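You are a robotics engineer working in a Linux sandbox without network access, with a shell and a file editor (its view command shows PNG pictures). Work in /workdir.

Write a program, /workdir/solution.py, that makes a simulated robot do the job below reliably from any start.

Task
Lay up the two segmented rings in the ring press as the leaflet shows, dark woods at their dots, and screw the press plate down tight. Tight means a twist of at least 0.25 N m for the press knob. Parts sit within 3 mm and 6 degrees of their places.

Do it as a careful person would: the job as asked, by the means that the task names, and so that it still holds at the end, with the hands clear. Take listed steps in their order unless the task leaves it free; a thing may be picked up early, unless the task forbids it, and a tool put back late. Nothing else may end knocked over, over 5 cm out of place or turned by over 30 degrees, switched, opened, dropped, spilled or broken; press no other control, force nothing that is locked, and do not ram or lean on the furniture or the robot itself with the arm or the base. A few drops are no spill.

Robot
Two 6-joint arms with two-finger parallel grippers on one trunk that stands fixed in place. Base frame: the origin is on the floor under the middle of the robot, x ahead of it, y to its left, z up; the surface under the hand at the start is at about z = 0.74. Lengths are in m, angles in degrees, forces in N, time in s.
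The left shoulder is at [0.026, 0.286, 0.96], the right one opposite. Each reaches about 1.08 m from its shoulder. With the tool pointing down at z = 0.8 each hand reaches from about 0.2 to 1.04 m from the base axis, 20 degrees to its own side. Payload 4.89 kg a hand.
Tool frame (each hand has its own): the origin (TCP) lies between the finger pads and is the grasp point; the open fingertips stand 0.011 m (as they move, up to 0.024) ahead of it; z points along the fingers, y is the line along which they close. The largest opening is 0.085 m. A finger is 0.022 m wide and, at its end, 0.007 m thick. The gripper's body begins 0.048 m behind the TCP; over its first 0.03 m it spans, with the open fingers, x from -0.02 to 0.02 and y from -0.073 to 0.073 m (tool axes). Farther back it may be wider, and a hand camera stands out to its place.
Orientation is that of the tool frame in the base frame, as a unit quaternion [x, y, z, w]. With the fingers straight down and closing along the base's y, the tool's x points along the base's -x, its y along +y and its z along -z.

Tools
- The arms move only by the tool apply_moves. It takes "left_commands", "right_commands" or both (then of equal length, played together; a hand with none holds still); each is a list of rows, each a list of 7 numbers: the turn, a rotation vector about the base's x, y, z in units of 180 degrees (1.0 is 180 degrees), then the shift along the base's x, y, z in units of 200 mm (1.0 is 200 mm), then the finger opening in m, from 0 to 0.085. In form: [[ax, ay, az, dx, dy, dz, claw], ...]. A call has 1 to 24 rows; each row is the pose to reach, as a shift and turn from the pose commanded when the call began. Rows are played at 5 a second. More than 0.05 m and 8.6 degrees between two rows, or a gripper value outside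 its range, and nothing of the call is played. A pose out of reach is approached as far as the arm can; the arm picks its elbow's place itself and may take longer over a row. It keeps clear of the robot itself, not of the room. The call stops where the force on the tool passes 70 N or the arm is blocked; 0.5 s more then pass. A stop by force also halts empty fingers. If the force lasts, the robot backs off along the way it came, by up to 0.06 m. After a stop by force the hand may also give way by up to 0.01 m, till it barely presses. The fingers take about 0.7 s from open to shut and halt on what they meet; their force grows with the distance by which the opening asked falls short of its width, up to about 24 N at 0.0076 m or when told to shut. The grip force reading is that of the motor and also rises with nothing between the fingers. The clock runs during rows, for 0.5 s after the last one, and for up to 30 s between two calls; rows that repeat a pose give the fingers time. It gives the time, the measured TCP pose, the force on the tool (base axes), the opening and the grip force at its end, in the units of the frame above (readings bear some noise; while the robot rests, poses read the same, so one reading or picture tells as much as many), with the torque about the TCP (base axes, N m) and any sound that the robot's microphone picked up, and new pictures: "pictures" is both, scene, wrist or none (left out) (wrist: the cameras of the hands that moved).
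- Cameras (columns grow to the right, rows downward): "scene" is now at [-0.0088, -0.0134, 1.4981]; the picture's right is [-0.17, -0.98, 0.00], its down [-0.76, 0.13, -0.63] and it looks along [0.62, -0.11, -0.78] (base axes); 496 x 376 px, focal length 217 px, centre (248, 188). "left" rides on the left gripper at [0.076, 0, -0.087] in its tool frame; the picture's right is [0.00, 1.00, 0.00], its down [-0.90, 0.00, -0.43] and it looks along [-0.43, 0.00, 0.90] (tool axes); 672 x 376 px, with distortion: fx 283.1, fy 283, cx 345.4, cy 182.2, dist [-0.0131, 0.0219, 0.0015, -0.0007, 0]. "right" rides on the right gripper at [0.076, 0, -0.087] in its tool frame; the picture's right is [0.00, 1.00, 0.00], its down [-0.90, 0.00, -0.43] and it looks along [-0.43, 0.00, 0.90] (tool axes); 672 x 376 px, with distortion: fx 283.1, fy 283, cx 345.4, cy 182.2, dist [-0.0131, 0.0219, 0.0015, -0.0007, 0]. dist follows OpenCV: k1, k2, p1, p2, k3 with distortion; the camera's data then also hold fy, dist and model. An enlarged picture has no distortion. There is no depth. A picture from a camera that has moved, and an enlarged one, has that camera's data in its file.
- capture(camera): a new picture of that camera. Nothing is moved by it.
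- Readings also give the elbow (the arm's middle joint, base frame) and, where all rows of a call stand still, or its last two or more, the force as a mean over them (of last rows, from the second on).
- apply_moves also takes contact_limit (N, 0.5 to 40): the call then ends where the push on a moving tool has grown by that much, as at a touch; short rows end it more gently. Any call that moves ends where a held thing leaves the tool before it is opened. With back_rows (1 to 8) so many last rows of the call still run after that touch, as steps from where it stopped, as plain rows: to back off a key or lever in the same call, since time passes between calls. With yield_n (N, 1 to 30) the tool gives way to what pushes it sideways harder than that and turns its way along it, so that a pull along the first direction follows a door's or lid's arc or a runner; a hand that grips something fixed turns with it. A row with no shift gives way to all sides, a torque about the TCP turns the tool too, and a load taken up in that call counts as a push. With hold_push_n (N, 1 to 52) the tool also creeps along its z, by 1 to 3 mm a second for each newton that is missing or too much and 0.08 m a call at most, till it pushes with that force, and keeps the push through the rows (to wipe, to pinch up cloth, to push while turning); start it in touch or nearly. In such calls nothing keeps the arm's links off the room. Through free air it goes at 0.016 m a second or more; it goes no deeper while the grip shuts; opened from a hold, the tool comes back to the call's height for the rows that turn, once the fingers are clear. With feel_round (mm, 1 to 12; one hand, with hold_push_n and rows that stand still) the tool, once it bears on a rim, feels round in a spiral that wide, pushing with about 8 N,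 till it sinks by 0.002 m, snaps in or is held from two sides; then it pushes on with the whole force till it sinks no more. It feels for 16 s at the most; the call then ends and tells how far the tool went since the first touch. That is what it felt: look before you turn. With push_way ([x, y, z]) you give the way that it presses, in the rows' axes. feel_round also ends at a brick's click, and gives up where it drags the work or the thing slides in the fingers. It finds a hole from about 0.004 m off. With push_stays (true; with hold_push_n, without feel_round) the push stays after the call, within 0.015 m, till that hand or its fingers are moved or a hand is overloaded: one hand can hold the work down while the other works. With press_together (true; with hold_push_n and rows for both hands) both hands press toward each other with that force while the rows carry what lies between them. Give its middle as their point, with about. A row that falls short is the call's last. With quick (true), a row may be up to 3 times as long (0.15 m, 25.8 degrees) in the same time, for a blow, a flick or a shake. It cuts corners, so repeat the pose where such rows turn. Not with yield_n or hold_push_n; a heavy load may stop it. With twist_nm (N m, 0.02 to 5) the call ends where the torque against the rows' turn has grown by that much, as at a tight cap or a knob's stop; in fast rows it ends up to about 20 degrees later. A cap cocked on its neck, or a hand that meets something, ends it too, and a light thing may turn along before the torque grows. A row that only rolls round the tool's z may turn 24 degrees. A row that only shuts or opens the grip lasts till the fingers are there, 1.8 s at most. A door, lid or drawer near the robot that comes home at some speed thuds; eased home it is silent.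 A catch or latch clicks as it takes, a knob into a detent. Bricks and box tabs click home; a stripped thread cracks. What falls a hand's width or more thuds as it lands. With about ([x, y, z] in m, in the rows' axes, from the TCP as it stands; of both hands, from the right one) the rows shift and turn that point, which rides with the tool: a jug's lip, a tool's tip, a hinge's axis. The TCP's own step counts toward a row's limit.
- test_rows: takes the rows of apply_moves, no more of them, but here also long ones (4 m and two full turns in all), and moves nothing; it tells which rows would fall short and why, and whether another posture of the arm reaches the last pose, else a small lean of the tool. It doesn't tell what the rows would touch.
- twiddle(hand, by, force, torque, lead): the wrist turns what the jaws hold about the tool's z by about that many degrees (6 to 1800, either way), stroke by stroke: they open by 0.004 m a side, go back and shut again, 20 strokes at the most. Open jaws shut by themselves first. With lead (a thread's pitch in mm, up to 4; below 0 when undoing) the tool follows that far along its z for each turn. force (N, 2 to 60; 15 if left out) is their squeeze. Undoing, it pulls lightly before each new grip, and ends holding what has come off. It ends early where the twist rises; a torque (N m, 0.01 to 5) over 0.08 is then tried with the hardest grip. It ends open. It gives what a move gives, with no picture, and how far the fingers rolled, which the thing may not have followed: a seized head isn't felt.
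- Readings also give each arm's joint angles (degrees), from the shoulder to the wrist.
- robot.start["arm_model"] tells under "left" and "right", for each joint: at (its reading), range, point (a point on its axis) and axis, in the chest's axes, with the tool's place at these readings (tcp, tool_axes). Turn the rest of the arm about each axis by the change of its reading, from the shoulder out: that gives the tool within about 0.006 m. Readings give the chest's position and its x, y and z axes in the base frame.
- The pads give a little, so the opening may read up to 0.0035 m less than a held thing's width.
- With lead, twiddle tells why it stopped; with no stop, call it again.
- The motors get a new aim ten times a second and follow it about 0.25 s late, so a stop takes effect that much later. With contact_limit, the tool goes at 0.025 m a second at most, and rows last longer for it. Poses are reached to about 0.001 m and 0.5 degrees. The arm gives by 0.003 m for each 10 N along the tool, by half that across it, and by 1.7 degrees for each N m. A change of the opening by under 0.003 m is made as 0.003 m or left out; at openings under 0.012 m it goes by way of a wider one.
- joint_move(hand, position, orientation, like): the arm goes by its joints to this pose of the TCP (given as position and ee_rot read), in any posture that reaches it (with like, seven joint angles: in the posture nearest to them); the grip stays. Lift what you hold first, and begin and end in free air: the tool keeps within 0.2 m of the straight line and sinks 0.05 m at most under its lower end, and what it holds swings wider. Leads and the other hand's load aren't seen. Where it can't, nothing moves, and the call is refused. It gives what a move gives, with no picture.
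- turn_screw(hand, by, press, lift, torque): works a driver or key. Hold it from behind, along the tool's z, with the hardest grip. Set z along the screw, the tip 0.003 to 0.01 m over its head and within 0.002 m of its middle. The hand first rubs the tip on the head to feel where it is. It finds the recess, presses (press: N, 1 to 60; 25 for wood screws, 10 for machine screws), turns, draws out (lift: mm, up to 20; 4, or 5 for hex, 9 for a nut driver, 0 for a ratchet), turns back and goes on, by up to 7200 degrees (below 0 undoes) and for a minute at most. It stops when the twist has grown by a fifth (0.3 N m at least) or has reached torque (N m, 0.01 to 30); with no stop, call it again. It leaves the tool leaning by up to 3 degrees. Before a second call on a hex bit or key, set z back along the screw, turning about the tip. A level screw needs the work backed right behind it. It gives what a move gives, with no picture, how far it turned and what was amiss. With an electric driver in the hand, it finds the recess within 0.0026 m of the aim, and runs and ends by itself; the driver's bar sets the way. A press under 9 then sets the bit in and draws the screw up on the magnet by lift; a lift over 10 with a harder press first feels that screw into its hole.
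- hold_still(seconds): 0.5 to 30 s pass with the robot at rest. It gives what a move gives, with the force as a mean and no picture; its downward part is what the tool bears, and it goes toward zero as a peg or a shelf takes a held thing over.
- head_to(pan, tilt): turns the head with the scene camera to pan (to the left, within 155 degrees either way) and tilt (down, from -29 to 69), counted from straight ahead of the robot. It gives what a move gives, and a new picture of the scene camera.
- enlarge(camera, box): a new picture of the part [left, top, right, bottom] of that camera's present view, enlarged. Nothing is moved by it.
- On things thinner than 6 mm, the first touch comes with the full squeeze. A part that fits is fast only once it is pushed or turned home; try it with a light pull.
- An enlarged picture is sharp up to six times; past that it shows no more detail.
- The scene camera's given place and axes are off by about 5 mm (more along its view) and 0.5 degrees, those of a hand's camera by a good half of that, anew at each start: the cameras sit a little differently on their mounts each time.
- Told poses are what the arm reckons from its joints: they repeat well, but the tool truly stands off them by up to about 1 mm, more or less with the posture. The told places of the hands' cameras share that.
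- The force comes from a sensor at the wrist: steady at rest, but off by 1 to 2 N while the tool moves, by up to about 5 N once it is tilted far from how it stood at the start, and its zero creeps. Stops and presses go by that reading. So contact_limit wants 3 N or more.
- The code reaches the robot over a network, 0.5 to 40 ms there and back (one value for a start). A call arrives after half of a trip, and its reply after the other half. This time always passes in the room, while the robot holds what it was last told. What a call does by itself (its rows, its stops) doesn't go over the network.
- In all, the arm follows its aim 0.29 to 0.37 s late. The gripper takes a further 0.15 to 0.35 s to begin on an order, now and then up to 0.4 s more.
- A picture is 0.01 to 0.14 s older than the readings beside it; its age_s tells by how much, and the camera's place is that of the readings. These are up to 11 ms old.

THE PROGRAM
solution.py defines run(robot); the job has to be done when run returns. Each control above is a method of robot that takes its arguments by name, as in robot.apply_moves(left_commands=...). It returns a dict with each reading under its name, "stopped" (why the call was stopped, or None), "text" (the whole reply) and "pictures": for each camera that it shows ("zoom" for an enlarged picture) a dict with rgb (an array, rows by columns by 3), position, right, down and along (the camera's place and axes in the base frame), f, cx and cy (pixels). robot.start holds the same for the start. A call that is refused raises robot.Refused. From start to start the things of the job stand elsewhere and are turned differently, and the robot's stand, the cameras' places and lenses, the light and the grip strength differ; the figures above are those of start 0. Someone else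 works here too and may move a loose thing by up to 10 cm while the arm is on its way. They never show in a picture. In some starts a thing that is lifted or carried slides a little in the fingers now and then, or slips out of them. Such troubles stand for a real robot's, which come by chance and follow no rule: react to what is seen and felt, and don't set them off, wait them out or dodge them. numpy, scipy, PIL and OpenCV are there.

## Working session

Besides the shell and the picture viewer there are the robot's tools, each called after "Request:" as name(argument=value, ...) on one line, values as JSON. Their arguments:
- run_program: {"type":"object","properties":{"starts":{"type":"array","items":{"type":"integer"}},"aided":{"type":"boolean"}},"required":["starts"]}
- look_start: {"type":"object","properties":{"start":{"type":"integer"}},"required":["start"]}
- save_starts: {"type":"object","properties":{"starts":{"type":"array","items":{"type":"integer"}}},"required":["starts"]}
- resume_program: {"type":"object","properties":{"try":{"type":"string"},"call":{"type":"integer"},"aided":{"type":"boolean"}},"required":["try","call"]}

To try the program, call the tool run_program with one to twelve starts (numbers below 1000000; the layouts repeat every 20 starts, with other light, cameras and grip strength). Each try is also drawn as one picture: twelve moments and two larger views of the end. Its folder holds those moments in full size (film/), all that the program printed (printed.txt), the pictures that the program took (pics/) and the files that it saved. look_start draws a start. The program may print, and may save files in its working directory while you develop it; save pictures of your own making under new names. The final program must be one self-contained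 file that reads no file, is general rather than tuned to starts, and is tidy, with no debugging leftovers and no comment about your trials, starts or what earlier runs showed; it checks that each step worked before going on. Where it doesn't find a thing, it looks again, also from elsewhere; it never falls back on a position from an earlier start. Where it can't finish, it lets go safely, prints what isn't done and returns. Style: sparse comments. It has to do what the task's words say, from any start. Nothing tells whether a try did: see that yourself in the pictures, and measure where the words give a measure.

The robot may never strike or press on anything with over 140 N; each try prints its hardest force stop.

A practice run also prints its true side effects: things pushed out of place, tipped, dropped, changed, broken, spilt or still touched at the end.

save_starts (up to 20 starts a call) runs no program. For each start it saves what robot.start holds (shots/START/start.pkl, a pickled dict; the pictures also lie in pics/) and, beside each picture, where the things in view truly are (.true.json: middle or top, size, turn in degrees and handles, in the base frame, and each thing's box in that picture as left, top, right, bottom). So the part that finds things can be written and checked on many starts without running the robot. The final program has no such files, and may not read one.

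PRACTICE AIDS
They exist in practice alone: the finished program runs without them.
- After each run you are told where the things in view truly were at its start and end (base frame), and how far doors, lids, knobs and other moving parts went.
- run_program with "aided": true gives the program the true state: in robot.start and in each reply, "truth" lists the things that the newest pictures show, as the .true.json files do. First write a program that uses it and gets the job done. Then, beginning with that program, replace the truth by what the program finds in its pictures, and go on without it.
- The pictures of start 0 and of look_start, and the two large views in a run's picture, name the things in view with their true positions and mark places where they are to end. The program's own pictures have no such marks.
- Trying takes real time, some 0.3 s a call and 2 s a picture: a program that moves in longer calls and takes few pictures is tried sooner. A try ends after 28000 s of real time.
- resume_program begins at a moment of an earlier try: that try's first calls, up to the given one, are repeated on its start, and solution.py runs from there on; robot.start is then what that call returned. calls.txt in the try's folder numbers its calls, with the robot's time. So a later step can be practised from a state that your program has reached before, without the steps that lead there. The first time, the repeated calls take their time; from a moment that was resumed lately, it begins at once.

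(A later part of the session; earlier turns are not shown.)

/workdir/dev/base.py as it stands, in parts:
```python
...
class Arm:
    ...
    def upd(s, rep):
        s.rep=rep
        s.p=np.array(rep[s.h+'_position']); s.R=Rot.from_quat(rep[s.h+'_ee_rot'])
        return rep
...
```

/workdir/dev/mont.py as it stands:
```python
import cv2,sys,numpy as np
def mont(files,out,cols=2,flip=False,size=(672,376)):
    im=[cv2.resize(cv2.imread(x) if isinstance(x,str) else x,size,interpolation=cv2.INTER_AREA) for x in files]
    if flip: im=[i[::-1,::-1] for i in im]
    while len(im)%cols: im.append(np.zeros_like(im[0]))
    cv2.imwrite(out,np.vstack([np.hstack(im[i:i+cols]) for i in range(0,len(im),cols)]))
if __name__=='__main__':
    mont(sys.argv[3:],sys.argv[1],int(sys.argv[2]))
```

View /workdir/pics/a.png

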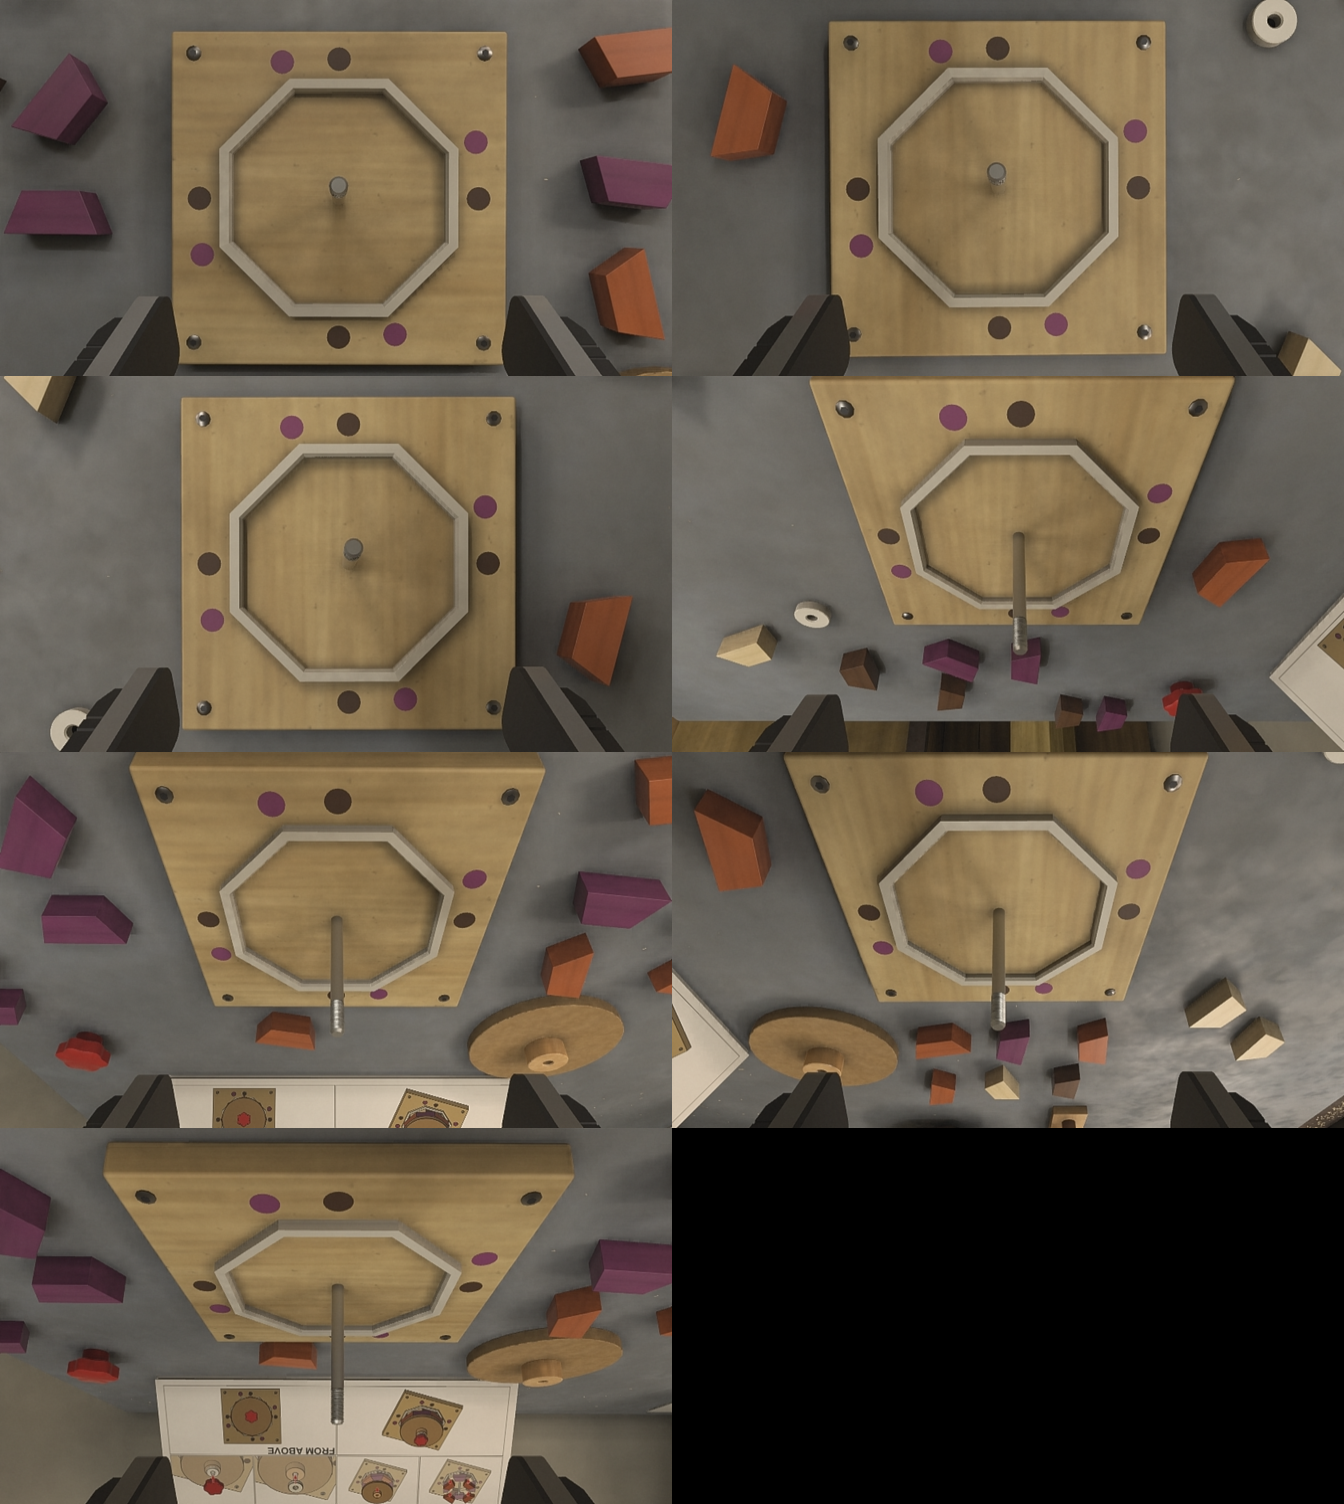

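View /workdir/pics/b.png

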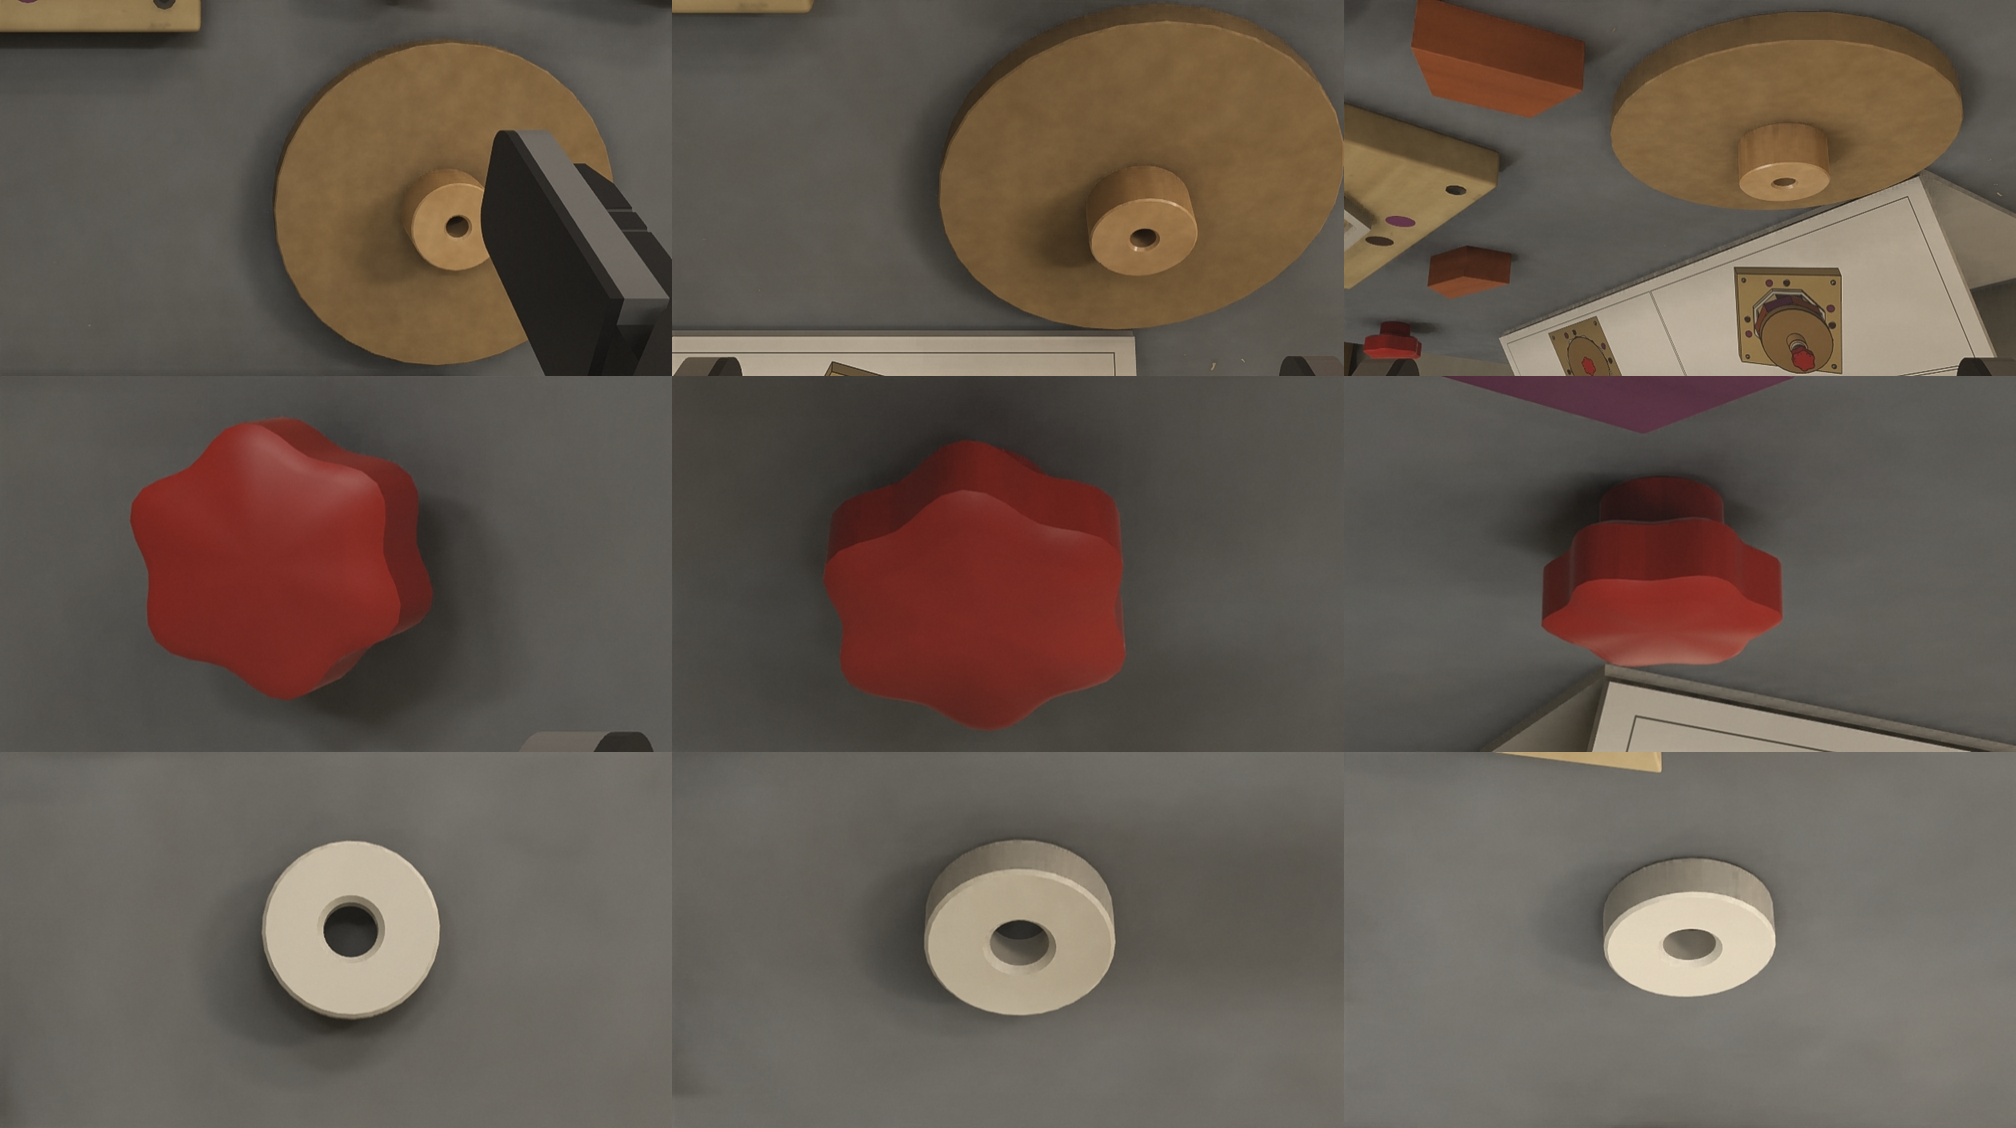

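```bash
cd /workdir; cat > dev/geo.py <<'E'
import numpy as np, cv2, json, glob
from scipy.spatial.transform import Rotation as Rot
from scipy.optimize import least_squares
from scipy import ndimage as ndi
def load(png):
    p=json.load(open(png[:-4]+'.json')); p={k:(np.array(v) if isinstance(v,list) else v) for k,v in p.items()}
    p['rgb']=cv2.imread(png)[:,:,::-1].copy(); return p
HALF=0.5
def cam(p,cal):
    A=np.array([p['right'],p['down'],p['along']]).T
    A=Rot.from_matrix(A).as_matrix()
    return p['position']+A@cal[:3], A@Rot.from_rotvec(cal[3:6]).as_matrix()
def project(p,X,cal=np.zeros(6)):
    c,A=cam(p,cal); q=(np.asarray(X)-c)@A; x=q[...,0]/q[...,2]; y=q[...,1]/q[...,2]
    if 'dist' in p:
        k1,k2,p1,p2,k3=p['dist']; r=x*x+y*y; g=1+r*(k1+r*(k2+r*k3))
        x,y=x*g+2*p1*x*y+p2*(r+2*x*x), y*g+p1*(r+2*y*y)+2*p2*x*y
    return np.stack([p['cx']+p['f']*x-HALF,p['cy']+p.get('fy',p['f'])*y-HALF],-1)
def onplane(p,uv,z,cal=np.zeros(6)):
    c,A=cam(p,cal); uv=np.asarray(uv,float)
    d=np.stack([(uv[...,0]+HALF-p['cx'])/p['f'],(uv[...,1]+HALF-p['cy'])/p['f'],np.ones(uv.shape[:-1])],-1)@A.T
    return c+d*((z-c[2])/d[...,2])[...,None]
def edges(p,uv,nrm,rng):
    img=cv2.GaussianBlur(p['rgb'].astype(np.float32),(0,0),0.8)
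    s=np.arange(-rng-1,rng+1.01,0.25)
    q=(uv[:,None]+nrm[:,None]*s[None,:,None]).astype(np.float32)
    v=cv2.remap(img,q[...,0],q[...,1],cv2.INTER_CUBIC,borderMode=cv2.BORDER_REPLICATE)
    g=np.linalg.norm(v[:,8:]-v[:,:-8],axis=2); s=s[4:-4]
    i=g.argmax(1).clip(1,len(s)-2); k=np.arange(len(i))
    a,b,c=g[k,i-1],g[k,i],g[k,i+1]
    off=s[i]+0.25*np.clip(0.5*(a-c)/(a-2*b+c-1e-6),-1,1)
    H,W=img.shape[:2]
    ok=(uv[:,0]>rng)&(uv[:,0]<W-rng)&(uv[:,1]>rng)&(uv[:,1]<H-rng)&(b>6)&(np.abs(off)<rng-0.3)
    return uv+nrm*off[:,None],ok
def fit(pics,model,x0,rngs=(8,5,3,2,2),verbose=True):
    """model(x,i)->(X,T,cal)"""
    x=np.array(x0,float)
    for rng in rngs:
        obs=[]
        for i,p in enumerate(pics):
            X,T,cal=model(x,i); uv=project(p,X,cal); t=project(p,X+1e-4*T,cal)-uv
            t/=np.linalg.norm(t,axis=1)[:,None]; n=t[:,::-1]*[1,-1]
            q,ok=edges(p,uv,n,rng); obs.append((q,n,ok))
        def res(x):
            o=[]
            for i,(p,(q,n,ok)) in enumerate(zip(pics,obs)):
                X,T,cal=model(x,i); o.append((((project(p,X,cal)-q)*n).sum(1))[ok])
            return np.concatenate(o+[(x-x0)*10])
        r=least_squares(res,x,loss='cauchy',f_scale=max(0.3,rng/6),x_scale=1e-3); x=r.x
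    if verbose: print('median res',np.median(np.abs(r.fun)),len(r.fun))
    return x
def circle(c,r,n=24):
    a=np.arange(n)*2*np.pi/n
    return np.array(c)+r*np.c_[np.cos(a),np.sin(a),0*a], np.c_[-np.sin(a),np.cos(a),0*a]
def line(a,b,n=10,m=0.08):
    a,b=np.array(a),np.array(b); s=np.linspace(m,1-m,n)[:,None]
    return a+s*(b-a), np.tile((b-a)/np.linalg.norm(b-a),(n,1))
def poly(c,ap,k,rot,n=10):
    a=rot+(np.arange(k+1)+0.5)*2*np.pi/k; V=np.array(c)+ap/np.cos(np.pi/k)*np.c_[np.cos(a),np.sin(a),0*a]
    return [line(V[i],V[i+1],n) for i in range(k)]
def cat(L): return np.vstack([l[0] for l in L]),np.vstack([l[1] for l in L])
def draw(p,X,cal,k=2):
    im=cv2.resize(p['rgb'][:,:,::-1],None,fx=k,fy=k,interpolation=cv2.INTER_CUBIC)
    for u in project(p,X,cal): cv2.circle(im,tuple(((u+0.5)*k-0.5).round().astype(int)),1,(0,255,0),-1)
    return im
E
cat > dev/m1.py <<'E'
from geo import *
from mont import mont
np.set_printoptions(precision=5,suppress=True,linewidth=150)
f=sorted(glob.glob('../runs/006_start0/pics/*zoom.png'))
P=[load(x) for x in f[:7]]
dots=[[(339,59),(478,198),(338,337),(199,198)],[(997-672,48),(1138-672,187),(999-672,327),(857-672,189)],[(348,424-376),(488,563-376),(348,702-376),(209,563-376)]]
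for z in (0.755,0.76):
  for p,d in zip(P,dots):
    X=onplane(p,d,z); print(z,X.mean(0),np.linalg.norm(X-X.mean(0),axis=1),np.degrees(np.arctan2(*(X-X.mean(0)).T[1::-1])))
def model(x,i):
    cal=x[:6]; c=x[6:9]; a=x[9]; L=[]
    for k in range(4):
        for rr,aa in ((x[10],0),(x[11],np.pi/8+x[12])):
            t=a+k*np.pi/2+aa; L.append(circle(c+rr*np.array([np.cos(t),np.sin(t),0]),x[13]))
    return *cat(L),cal
x0=[0]*6+[0.6745,-0.103,0.758,0,0.080,0.085,0,0.0065]
x=fit(P[:3],model,x0,(10,6,4)); print(x)
x=fit(P,model,x,(10,6,4,2,2)); print(x)
np.save('x1.npy',x)
mont([draw(p,model(x,0)[0],x[:6]) for p in P],'../pics/a.png',2)
E
cd dev; python3 m1.py
```

```text
0.755 [ 0.66811 -0.10389  0.755  ] [0.08279 0.08326 0.08307 0.08332] [179.92903  90.24221  -0.03019 -89.95134]
0.755 [ 0.67061 -0.10823  0.755  ] [0.08341 0.084   0.08339 0.08414] [ -89.95115 -179.87161   90.15006    0.14595]
0.755 [ 0.67214 -0.10201  0.755  ] [0.08326 0.08386 0.08341 0.0835 ] [ 90.04166  -0.03026 -90.20854 179.87132]
0.76 [ 0.66842 -0.10389  0.76   ] [0.08133 0.0818  0.08161 0.08186] [179.92903  90.24221  -0.03019 -89.95134]
0.76 [ 0.67054 -0.10783  0.76   ] [0.08195 0.08252 0.08192 0.08266] [ -89.95115 -179.87161   90.15006    0.14595]
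0.76 [ 0.67201 -0.10241  0.76   ] [0.0818  0.08239 0.08195 0.08204] [ 90.04166  -0.03026 -90.20854 179.87132]
median res 0.18163130266022837 590
[-0.01189  0.01814 -0.02389 -0.00205 -0.00045  0.23193  0.67533 -0.10777  0.54817 -0.2313   0.15151  0.16061 -0.       0.01265]
median res 0.14855434653800728 639
[-0.01289  0.01953 -0.02979 -0.00199 -0.00124  0.25245  0.67559 -0.10811  0.53341 -0.25186  0.15753  0.167   -0.00003  0.01312]
```

```bash
cd /workdir/dev; sed -i 's/(x-x0)\*10\]/(x-x0)*prior]/; s/verbose=True):/verbose=True,prior=100):/' geo.py; python3 - <<'E'
import re
s=open('m1.py').read()
s=s.replace("x0=[0]*6+[0.6745,-0.103,0.758,0,0.080,0.085,0,0.0065]","x0=[0]*6+[0.6712,-0.105,0.758,0,0.0825,0.0875,0,0.0068]").replace("(10,6,4)); print","(10,6,4),prior=2000); print")
open('m1.py','w').write(s)
E
python3 m1.py
```

```text
0.755 [ 0.66811 -0.10389  0.755  ] [0.08279 0.08326 0.08307 0.08332] [179.92903  90.24221  -0.03019 -89.95134]
0.755 [ 0.67061 -0.10823  0.755  ] [0.08341 0.084   0.08339 0.08414] [ -89.95115 -179.87161   90.15006    0.14595]
0.755 [ 0.67214 -0.10201  0.755  ] [0.08326 0.08386 0.08341 0.0835 ] [ 90.04166  -0.03026 -90.20854 179.87132]
0.76 [ 0.66842 -0.10389  0.76   ] [0.08133 0.0818  0.08161 0.08186] [179.92903  90.24221  -0.03019 -89.95134]
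0.76 [ 0.67054 -0.10783  0.76   ] [0.08195 0.08252 0.08192 0.08266] [ -89.95115 -179.87161   90.15006    0.14595]
0.76 [ 0.67201 -0.10241  0.76   ] [0.0818  0.08239 0.08195 0.08204] [ 90.04166  -0.03026 -90.20854 179.87132]
median res 0.20282319712162428 590
[-0.00086  0.00226  0.00015 -0.00002  0.00003  0.0002   0.67122 -0.10504  0.75804  0.00025  0.08275  0.08773  0.00007  0.0069 ]
median res 0.22831356916231219 1312
[-0.00055  0.00252 -0.00193  0.00029 -0.00111  0.00553  0.67133 -0.1051   0.75835 -0.00472  0.08332  0.08835 -0.00023  0.00696]
```

```bash
cd /workdir/dev; cat > m2.py <<'E'
from geo import *
from mont import mont
np.set_printoptions(precision=5,suppress=True,linewidth=150)
f=sorted(glob.glob('../runs/006_start0/pics/*zoom.png'))
P=[load(x) for x in f[:7]]
x1=np.load('x1.npy')
names='rdot rpur apur dotr half fin fout fh rodr rodh thick'.split()
def model(x,i):
    cal=x[:6]; c=x[6:9]; a=x[9]; L=[]; C=cam(P[i],cal)[0]
    for k in range(4):
        for rr,aa in ((x[10],0),(x[11],np.pi/8+x[12])):
            t=a+k*np.pi/2+aa; L.append(circle(c+rr*np.array([np.cos(t),np.sin(t),0]),x[13]))
    L+=poly(c,x[14],4,a)
    Z=np.array([0,0,1.])
    L+=poly(c+Z*x[17],x[15],8,a,5)+poly(c+Z*x[17],x[16],8,a,5)
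    C0=cam(P[i],np.zeros(6))[0]; c0=x1[6:9]
    for j,l in enumerate(poly(c,x[15],8,a,5)):
        n=np.array([np.cos((j+1)*np.pi/4),np.sin((j+1)*np.pi/4),0])
        if (C0-c0)@n<0.0: L.append(l)
    for j,l in enumerate(poly(c-Z*x[20],x[14],4,a,10)):
        n=np.array([np.cos((j+1)*np.pi/2),np.sin((j+1)*np.pi/2),0])
        if (C0-c0)@n>0.15: L.append(l)
    d=C-c; s=np.cross(d,Z); s/=np.linalg.norm(s)
    if i>2:
        for g in (-1,1): L.append(line(c+g*x[18]*s+Z*0.01,c+g*x[18]*s+Z*0.06,12))
    X,T=circle(c+Z*x[19],x[18]-0.0003,24)
    m=(circle([0,0,0],1,24)[0]@(C0-c0)<0) if i>2 else np.ones(24,bool)
    L.append((X[m],T[m]))
    return *cat(L),cal
p=P[6]
for uv in ((337,1423-1128),(337,1388-1128)):
    for z in np.arange(0.83,0.87,0.005): print(round(z,3),onplane(p,uv,z,x1[:6]))
x0=list(x1)+[0.099,0.0642,0.070,0.006,0.004,0.098,0.018]
x=fit(P,model,x0,(6,4,3,2,2),prior=300); print(x[:10],dict(zip(names,x[10:].round(5))))
np.save('x2.npy',x)
cv2.imwrite('../pics/a.png',np.vstack([draw(P[i],model(x,i)[0],x[:6]) for i in (0,6)]))
E
python3 m2.py
```

```text
0.83 [ 0.7512  -0.10534  0.83   ]
0.835 [ 0.72484 -0.10533  0.835  ]
0.84 [ 0.69847 -0.10533  0.84   ]
0.845 [ 0.6721  -0.10532  0.845  ]
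0.85 [ 0.64573 -0.10531  0.85   ]
0.855 [ 0.61937 -0.1053   0.855  ]
0.86 [ 0.593   -0.10529  0.86   ]
0.865 [ 0.56663 -0.10529  0.865  ]
0.87 [ 0.54026 -0.10528  0.87   ]
0.83 [ 0.6493  -0.10528  0.83   ]
0.835 [ 0.63058 -0.10528  0.835  ]
0.84 [ 0.61186 -0.10528  0.84   ]
0.845 [ 0.59314 -0.10527  0.845  ]
0.85 [ 0.57442 -0.10527  0.85   ]
0.855 [ 0.5557  -0.10527  0.855  ]
0.86 [ 0.53698 -0.10526  0.86   ]
0.865 [ 0.51826 -0.10526  0.865  ]
0.87 [ 0.49954 -0.10526  0.87   ]
median res 0.2744853004510565 2376
[-0.00057  0.00236 -0.00197 -0.00017 -0.00095  0.00505  0.6713  -0.10509  0.7583  -0.00425] {'rdot': np.float64(0.08334), 'rpur': np.float64(0.08837), 'apur': np.float64(-0.00018), 'dotr': np.float64(0.00696), 'half': np.float64(0.09958), 'fin': np.float64(0.06417), 'fout': np.float64(0.06986), 'fh': np.float64(0.00603), 'rodr': np.float64(0.00373), 'rodh': np.float64(0.0938), 'thick': np.float64(0.01696)}
```

View /workdir/pics/a.png

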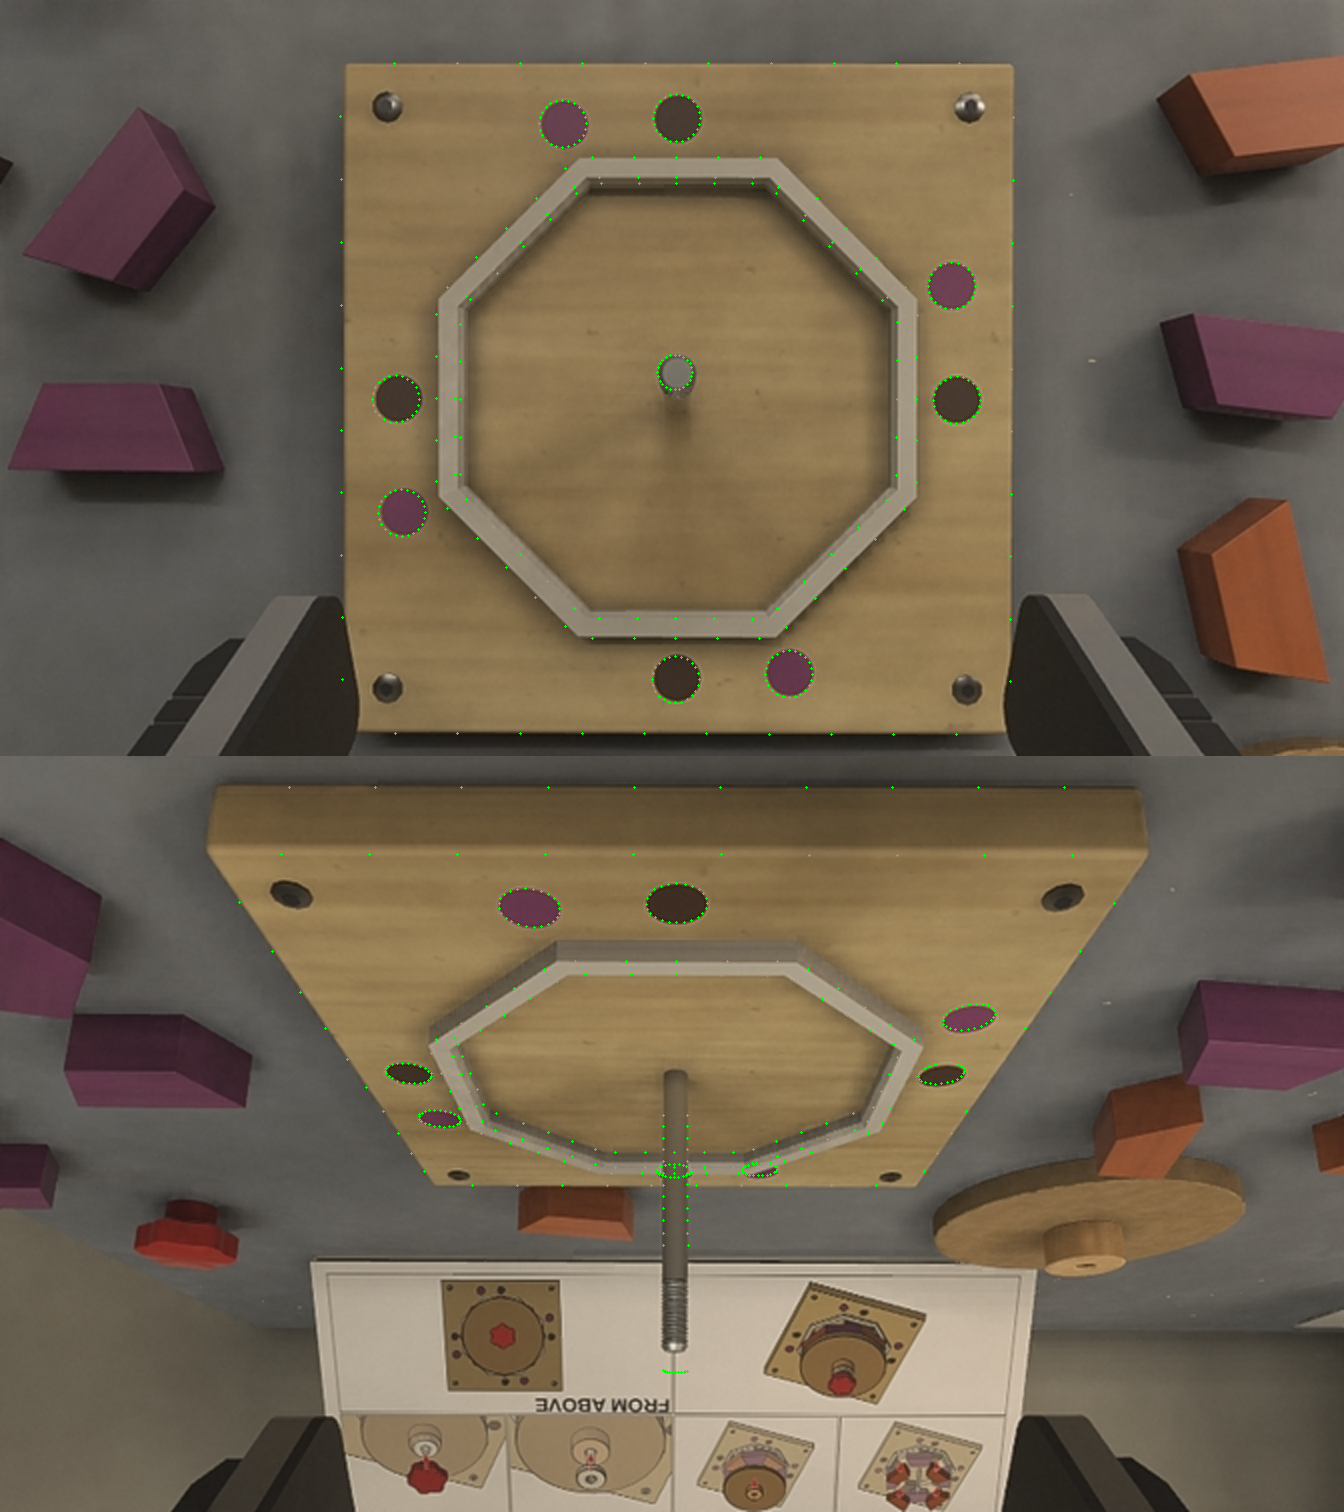

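```bash
cd /workdir/dev; cat > m3.py <<'E'
from geo import *
from mont import mont
np.set_printoptions(precision=5,suppress=True,linewidth=150)
f=sorted(glob.glob('../runs/006_start0/pics/*zoom.png'))
A=[load(x) for x in f]
x2=np.load('x2.npy'); cal=x2[:6]; Z=np.array([0,0,1.])
def arc(c,r,C,side,n=48):
    X,T=circle(c,r,n); d=(C-c)[:2]; u=circle([0,0,0],1,n)[0][:,:2]
    m=side*(u@d-r)>0.15*np.linalg.norm(d); return X[m],T[m]
def run(P,model,x0,name,rngs=(14,8,5,3,2)):
    x=fit(P,model,x0,rngs,prior=300); print(name,x)
    return [draw(p,model(x,i)[0],cal,1) for i,p in enumerate(P)]
out=[]
# plate
P=A[7:10]; C=[cam(p,cal)[0] for p in P]
c0=onplane(P[0],(456,226),0.772,cal); print(c0)
def m(x,i):
    c=np.array([x[0],x[1],0]); L=[circle(c+Z*x[2],x[3],48),circle(c+Z*x[4],x[5]),circle(c+Z*x[4],x[6],12)]
    X,T=circle(c+Z*x[7],x[3],48); k=(circle([0,0,0],1,48)[0]@(C[i]-c0)*1>0.1); L.append((X[k],T[k]))
    return *cat(L),cal
out+=run(P,m,[c0[0],c0[1],0.752,0.066,0.772,0.016,0.005,0.74],'plate x y ztop R zhub rhub rhole zbot')
P=A[13:16]; C=[cam(p,cal)[0] for p in P]
c0=onplane(P[0],(351,930-752),0.748,cal); print(c0)
def m(x,i):
    c=np.array([x[0],x[1],0]); L=[circle(c+Z*x[2],x[3],48),circle(c+Z*x[2],x[4])]
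    X,T=circle(c+Z*x[5],x[3],48); k=(circle([0,0,0],1,48)[0]@(C[i]-c0)*1>0.1); L.append((X[k],T[k]))
    return *cat(L),cal
out+=run(P,m,[c0[0],c0[1],0.748,0.014,0.005,0.74],'washer')
P=A[10:13]; C=[cam(p,cal)[0] for p in P]
c0=onplane(P[0],(266,560-376),0.765,cal); print(c0)
def star(c,r0,r1,a0):
    a=np.arange(72)*np.pi/36; r=r0+r1*np.cos(6*a); dr=-6*r1*np.sin(6*a); u=np.c_[np.cos(a+a0),np.sin(a+a0),0*a]; v=np.c_[-u[:,1],u[:,0],0*a]
    T=u*dr[:,None]+v*r[:,None]
    return c+u*r[:,None],T/np.linalg.norm(T,axis=1)[:,None],u
def m(x,i):
    c=np.array([x[0],x[1],0]); L=[star(c+Z*x[2],x[3],x[4],x[5]*10)[:2]]
    X,T,u=star(c+Z*x[6],x[3],x[4],x[5]*10); k=star(c,1,0,-0.12)[2]@(C[i]-c0)>0.1; L.append((X[k],T[k]))
    if i==2:
        X,T=circle(c+Z*x[8],x[7],48); k=(circle([0,0,0],1,48)[0]@(C[i]-c0)*1>0.1); L.append((X[k],T[k]))
    return *cat(L),cal
out+=run(P,m,[c0[0],c0[1],0.765,0.019,0.0012,0.012,0.753,0.01,0.74],'knob',(25,14,8,5,3,2))
# segments
def seg(c,a,L,W,tn):
    V=np.array([[W/2,-L/2],[W/2,L/2],[-W/2,L/2-W*tn],[-W/2,-L/2+W*tn]])
    R=np.array([[np.cos(a),-np.sin(a)],[np.sin(a),np.cos(a)]]); return np.c_[V@R.T,np.zeros(4)]+c
A5=[load(x) for x in sorted(glob.glob('../runs/005_start0/pics/*right.png'))[2:4]]+[load(x) for x in sorted(glob.glob('../runs/006_start0/pics/*right.png'))[1:8]]
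for nm,c0,a0,L0 in (('pur',[0.678,-0.276,0.76],-1,0.056),('che',[0.819,-0.149,0.76],-15,0.056),('che',[0.73,0.069,0.76],103,0.056),('wal',[0.517,-0.292,0.76],1,0.051),('wal',[0.602,-0.342,0.76],169,0.051),('map',[0.484,0.013,0.76],-23,0.051)):
    P=A[:7]+A5; C=[cam(p,cal)[0] for p in P]
    def m(x,i):
        V=seg(x[:3],x[3]*10,x[4],x[5],x[6]*10); V0=seg(np.array(c0),np.radians(a0),L0,0.026,0.414); L=[]
        for k in range(4):
            L.append(line(V[k],V[(k+1)%4],8))
            e=V0[(k+1)%4]-V0[k]; n=np.cross(e,Z); n/=np.linalg.norm(n)
            if n@(C[i]-V0[k])>0.04: L.append(line(V[k]-Z*x[7],V[(k+1)%4]-Z*x[7],8))
        return *cat(L),cal
    o=run(P,m,c0+[np.radians(a0)/10,L0,0.026,0.0414,0.02],nm,(4,3,2,2))
mont(out,'../pics/a.png',3)
E
python3 m3.py
```

```text
[0.84372 0.09307 0.772  ]
median res 0.5795301774237109 264
plate x y ztop R zhub rhub rhole zbot [0.84573 0.09489 0.75264 0.06991 0.77051 0.01807 0.00447 0.74169]
[ 0.5003  -0.20893  0.748  ]
median res 0.41996413434609414 236
washer [ 0.50037 -0.20908  0.7482   0.01404  0.00433  0.74145]
[ 0.8479  -0.34604  0.765  ]
median res 0.22261862894680642 245
knob [ 0.84822 -0.34527  0.76658  0.02096  0.00178  0.00697  0.7556   0.00928  0.73945]
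median res 0.18286521535377512 463
pur [ 0.67887 -0.27637  0.75973 -0.00121  0.05579  0.026    0.04127  0.01953]
median res 0.32251603460954537 735
che [ 0.82024 -0.14935  0.76017 -0.02561  0.05602  0.02595  0.04213  0.01955]
median res 0.3001463345723217 539
che [0.73121 0.06869 0.76128 0.17963 0.05568 0.02576 0.04141 0.0196 ]
median res 0.13127715835038195 138
wal [ 0.51708 -0.29108  0.75908  0.00021  0.05083  0.02572  0.04084  0.01932]
median res 0.17194101195672115 271
wal [ 0.60228 -0.34267  0.75928  0.29518  0.05117  0.02612  0.04157  0.0196 ]
median res 0.16736950476723456 235
map [ 0.48553  0.01474  0.76021 -0.03996  0.05082  0.02587  0.04125  0.01994]
```

View /workdir/pics/a.png

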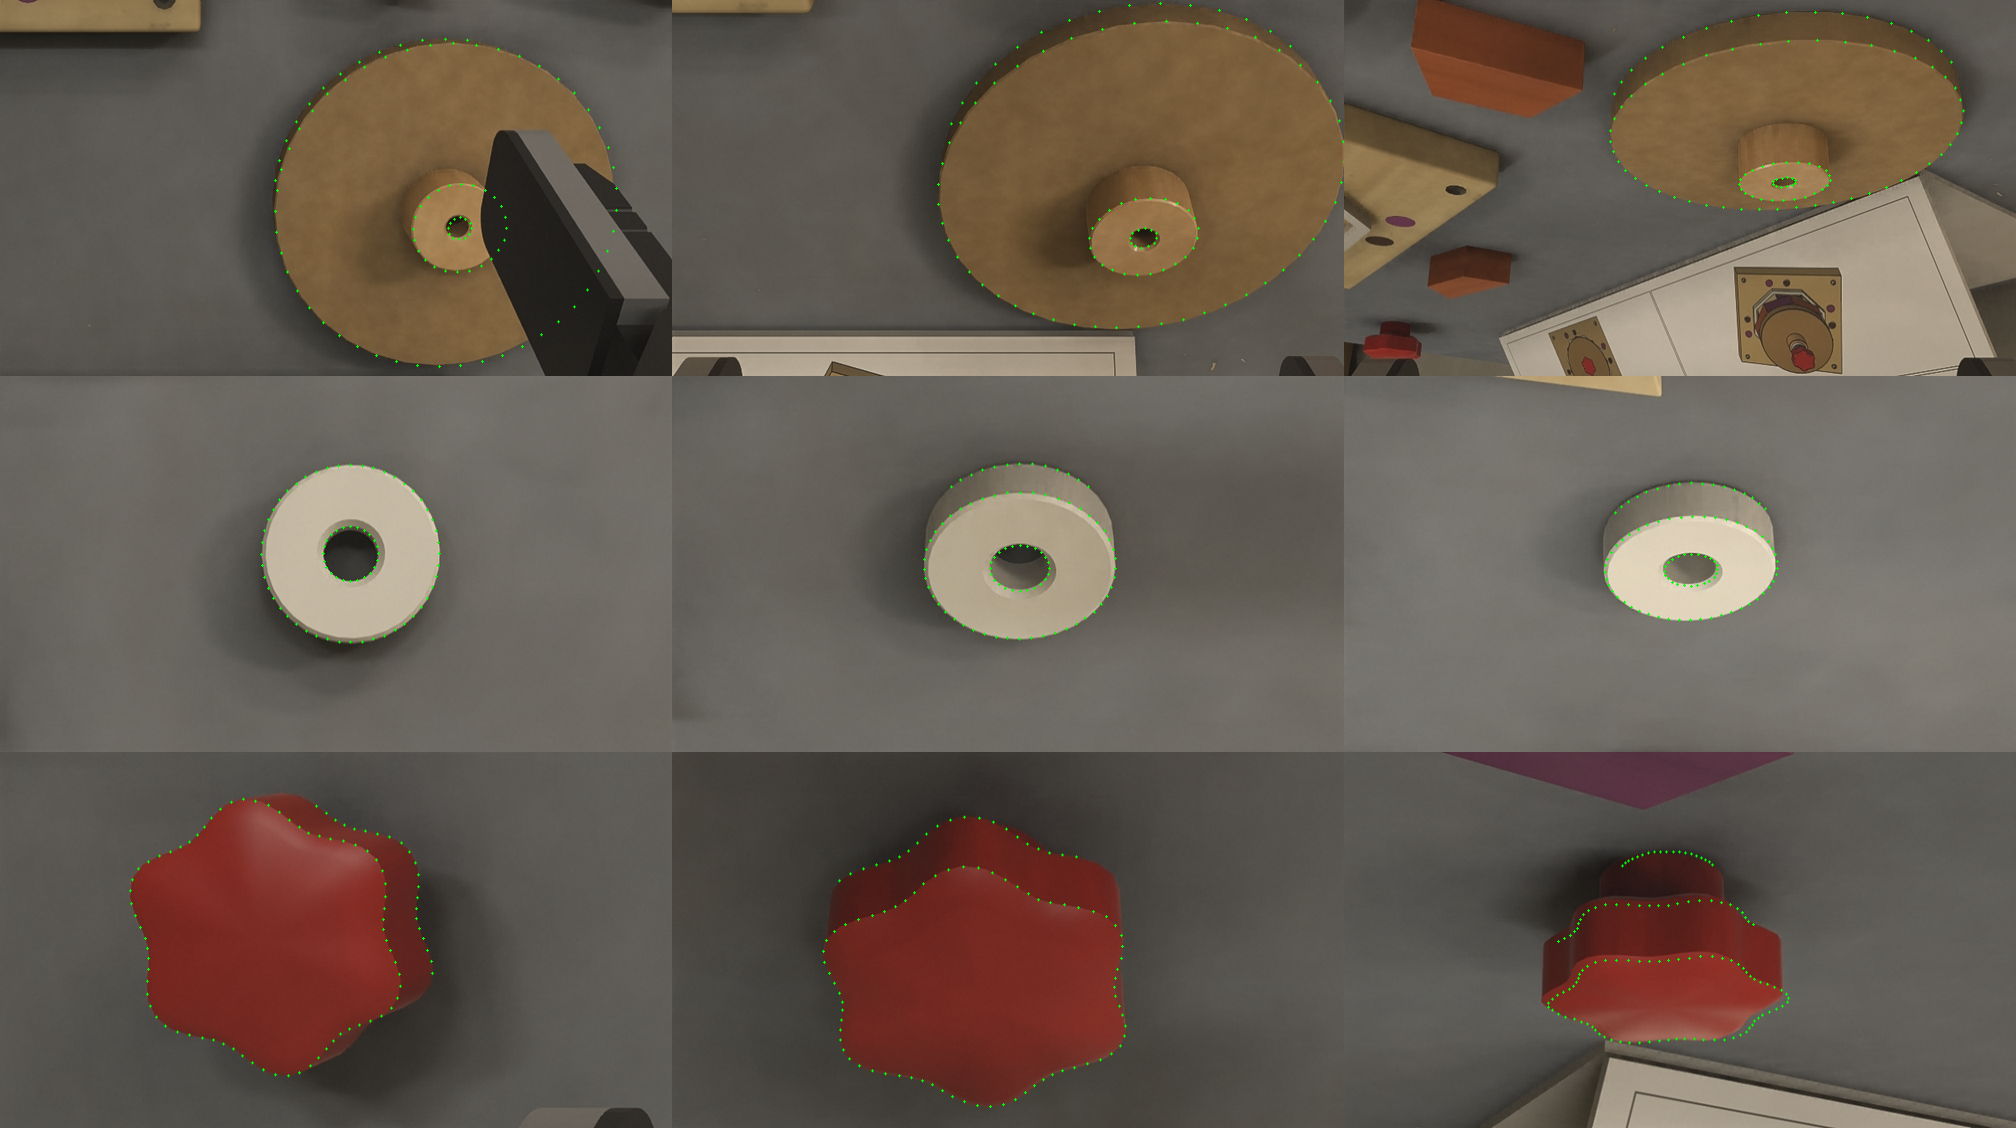

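```bash
cd /workdir; python3 -c "
import sys;sys.path.insert(0,'dev')
from mont import *
import pickle
ims=[pickle.load(open(f'shots/{s}/start.pkl','rb'))['pictures']['right']['rgb'][:300,150:,::-1] for s in range(20)]
mont(ims,'pics/a.png',4,size=(470,270))
for s in range(6):
    d=pickle.load(open(f'shots/{s}/start.pkl','rb'))
    for c in ('left','right'): print({k:v for k,v in d['pictures'][c].items() if k in ('f','fy','cx','cy','dist')})
"
```

```text
{'f': 283.1, 'cx': 345.4, 'cy': 182.2, 'fy': 283.0, 'dist': array([-0.0131,  0.0219,  0.0015, -0.0007,  0.    ])}
{'f': 283.1, 'cx': 345.4, 'cy': 182.2, 'fy': 283.0, 'dist': array([-0.0131,  0.0219,  0.0015, -0.0007,  0.    ])}
{'f': 283.1, 'cx': 345.4, 'cy': 182.2, 'fy': 283.0, 'dist': array([-0.0131,  0.0219,  0.0015, -0.0007,  0.    ])}
{'f': 283.1, 'cx': 345.4, 'cy': 182.2, 'fy': 283.0, 'dist': array([-0.0131,  0.0219,  0.0015, -0.0007,  0.    ])}
{'f': 283.1, 'cx': 345.4, 'cy': 182.2, 'fy': 283.0, 'dist': array([-0.0131,  0.0219,  0.0015, -0.0007,  0.    ])}
{'f': 283.1, 'cx': 345.4, 'cy': 182.2, 'fy': 283.0, 'dist': array([-0.0131,  0.0219,  0.0015, -0.0007,  0.    ])}
{'f': 283.1, 'cx': 345.4, 'cy': 182.2, 'fy': 283.0, 'dist': array([-0.0131,  0.0219,  0.0015, -0.0007,  0.    ])}
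{'f': 283.1, 'cx': 345.4, 'cy': 182.2, 'fy': 283.0, 'dist': array([-0.0131,  0.0219,  0.0015, -0.0007,  0.    ])}
{'f': 283.1, 'cx': 345.4, 'cy': 182.2, 'fy': 283.0, 'dist': array([-0.0131,  0.0219,  0.0015, -0.0007,  0.    ])}
{'f': 283.1, 'cx': 345.4, 'cy': 182.2, 'fy': 283.0, 'dist': array([-0.0131,  0.0219,  0.0015, -0.0007,  0.    ])}
{'f': 283.1, 'cx': 345.4, 'cy': 182.2, 'fy': 283.0, 'dist': array([-0.0131,  0.0219,  0.0015, -0.0007,  0.    ])}
{'f': 283.1, 'cx': 345.4, 'cy': 182.2, 'fy': 283.0, 'dist': array([-0.0131,  0.0219,  0.0015, -0.0007,  0.    ])}
```

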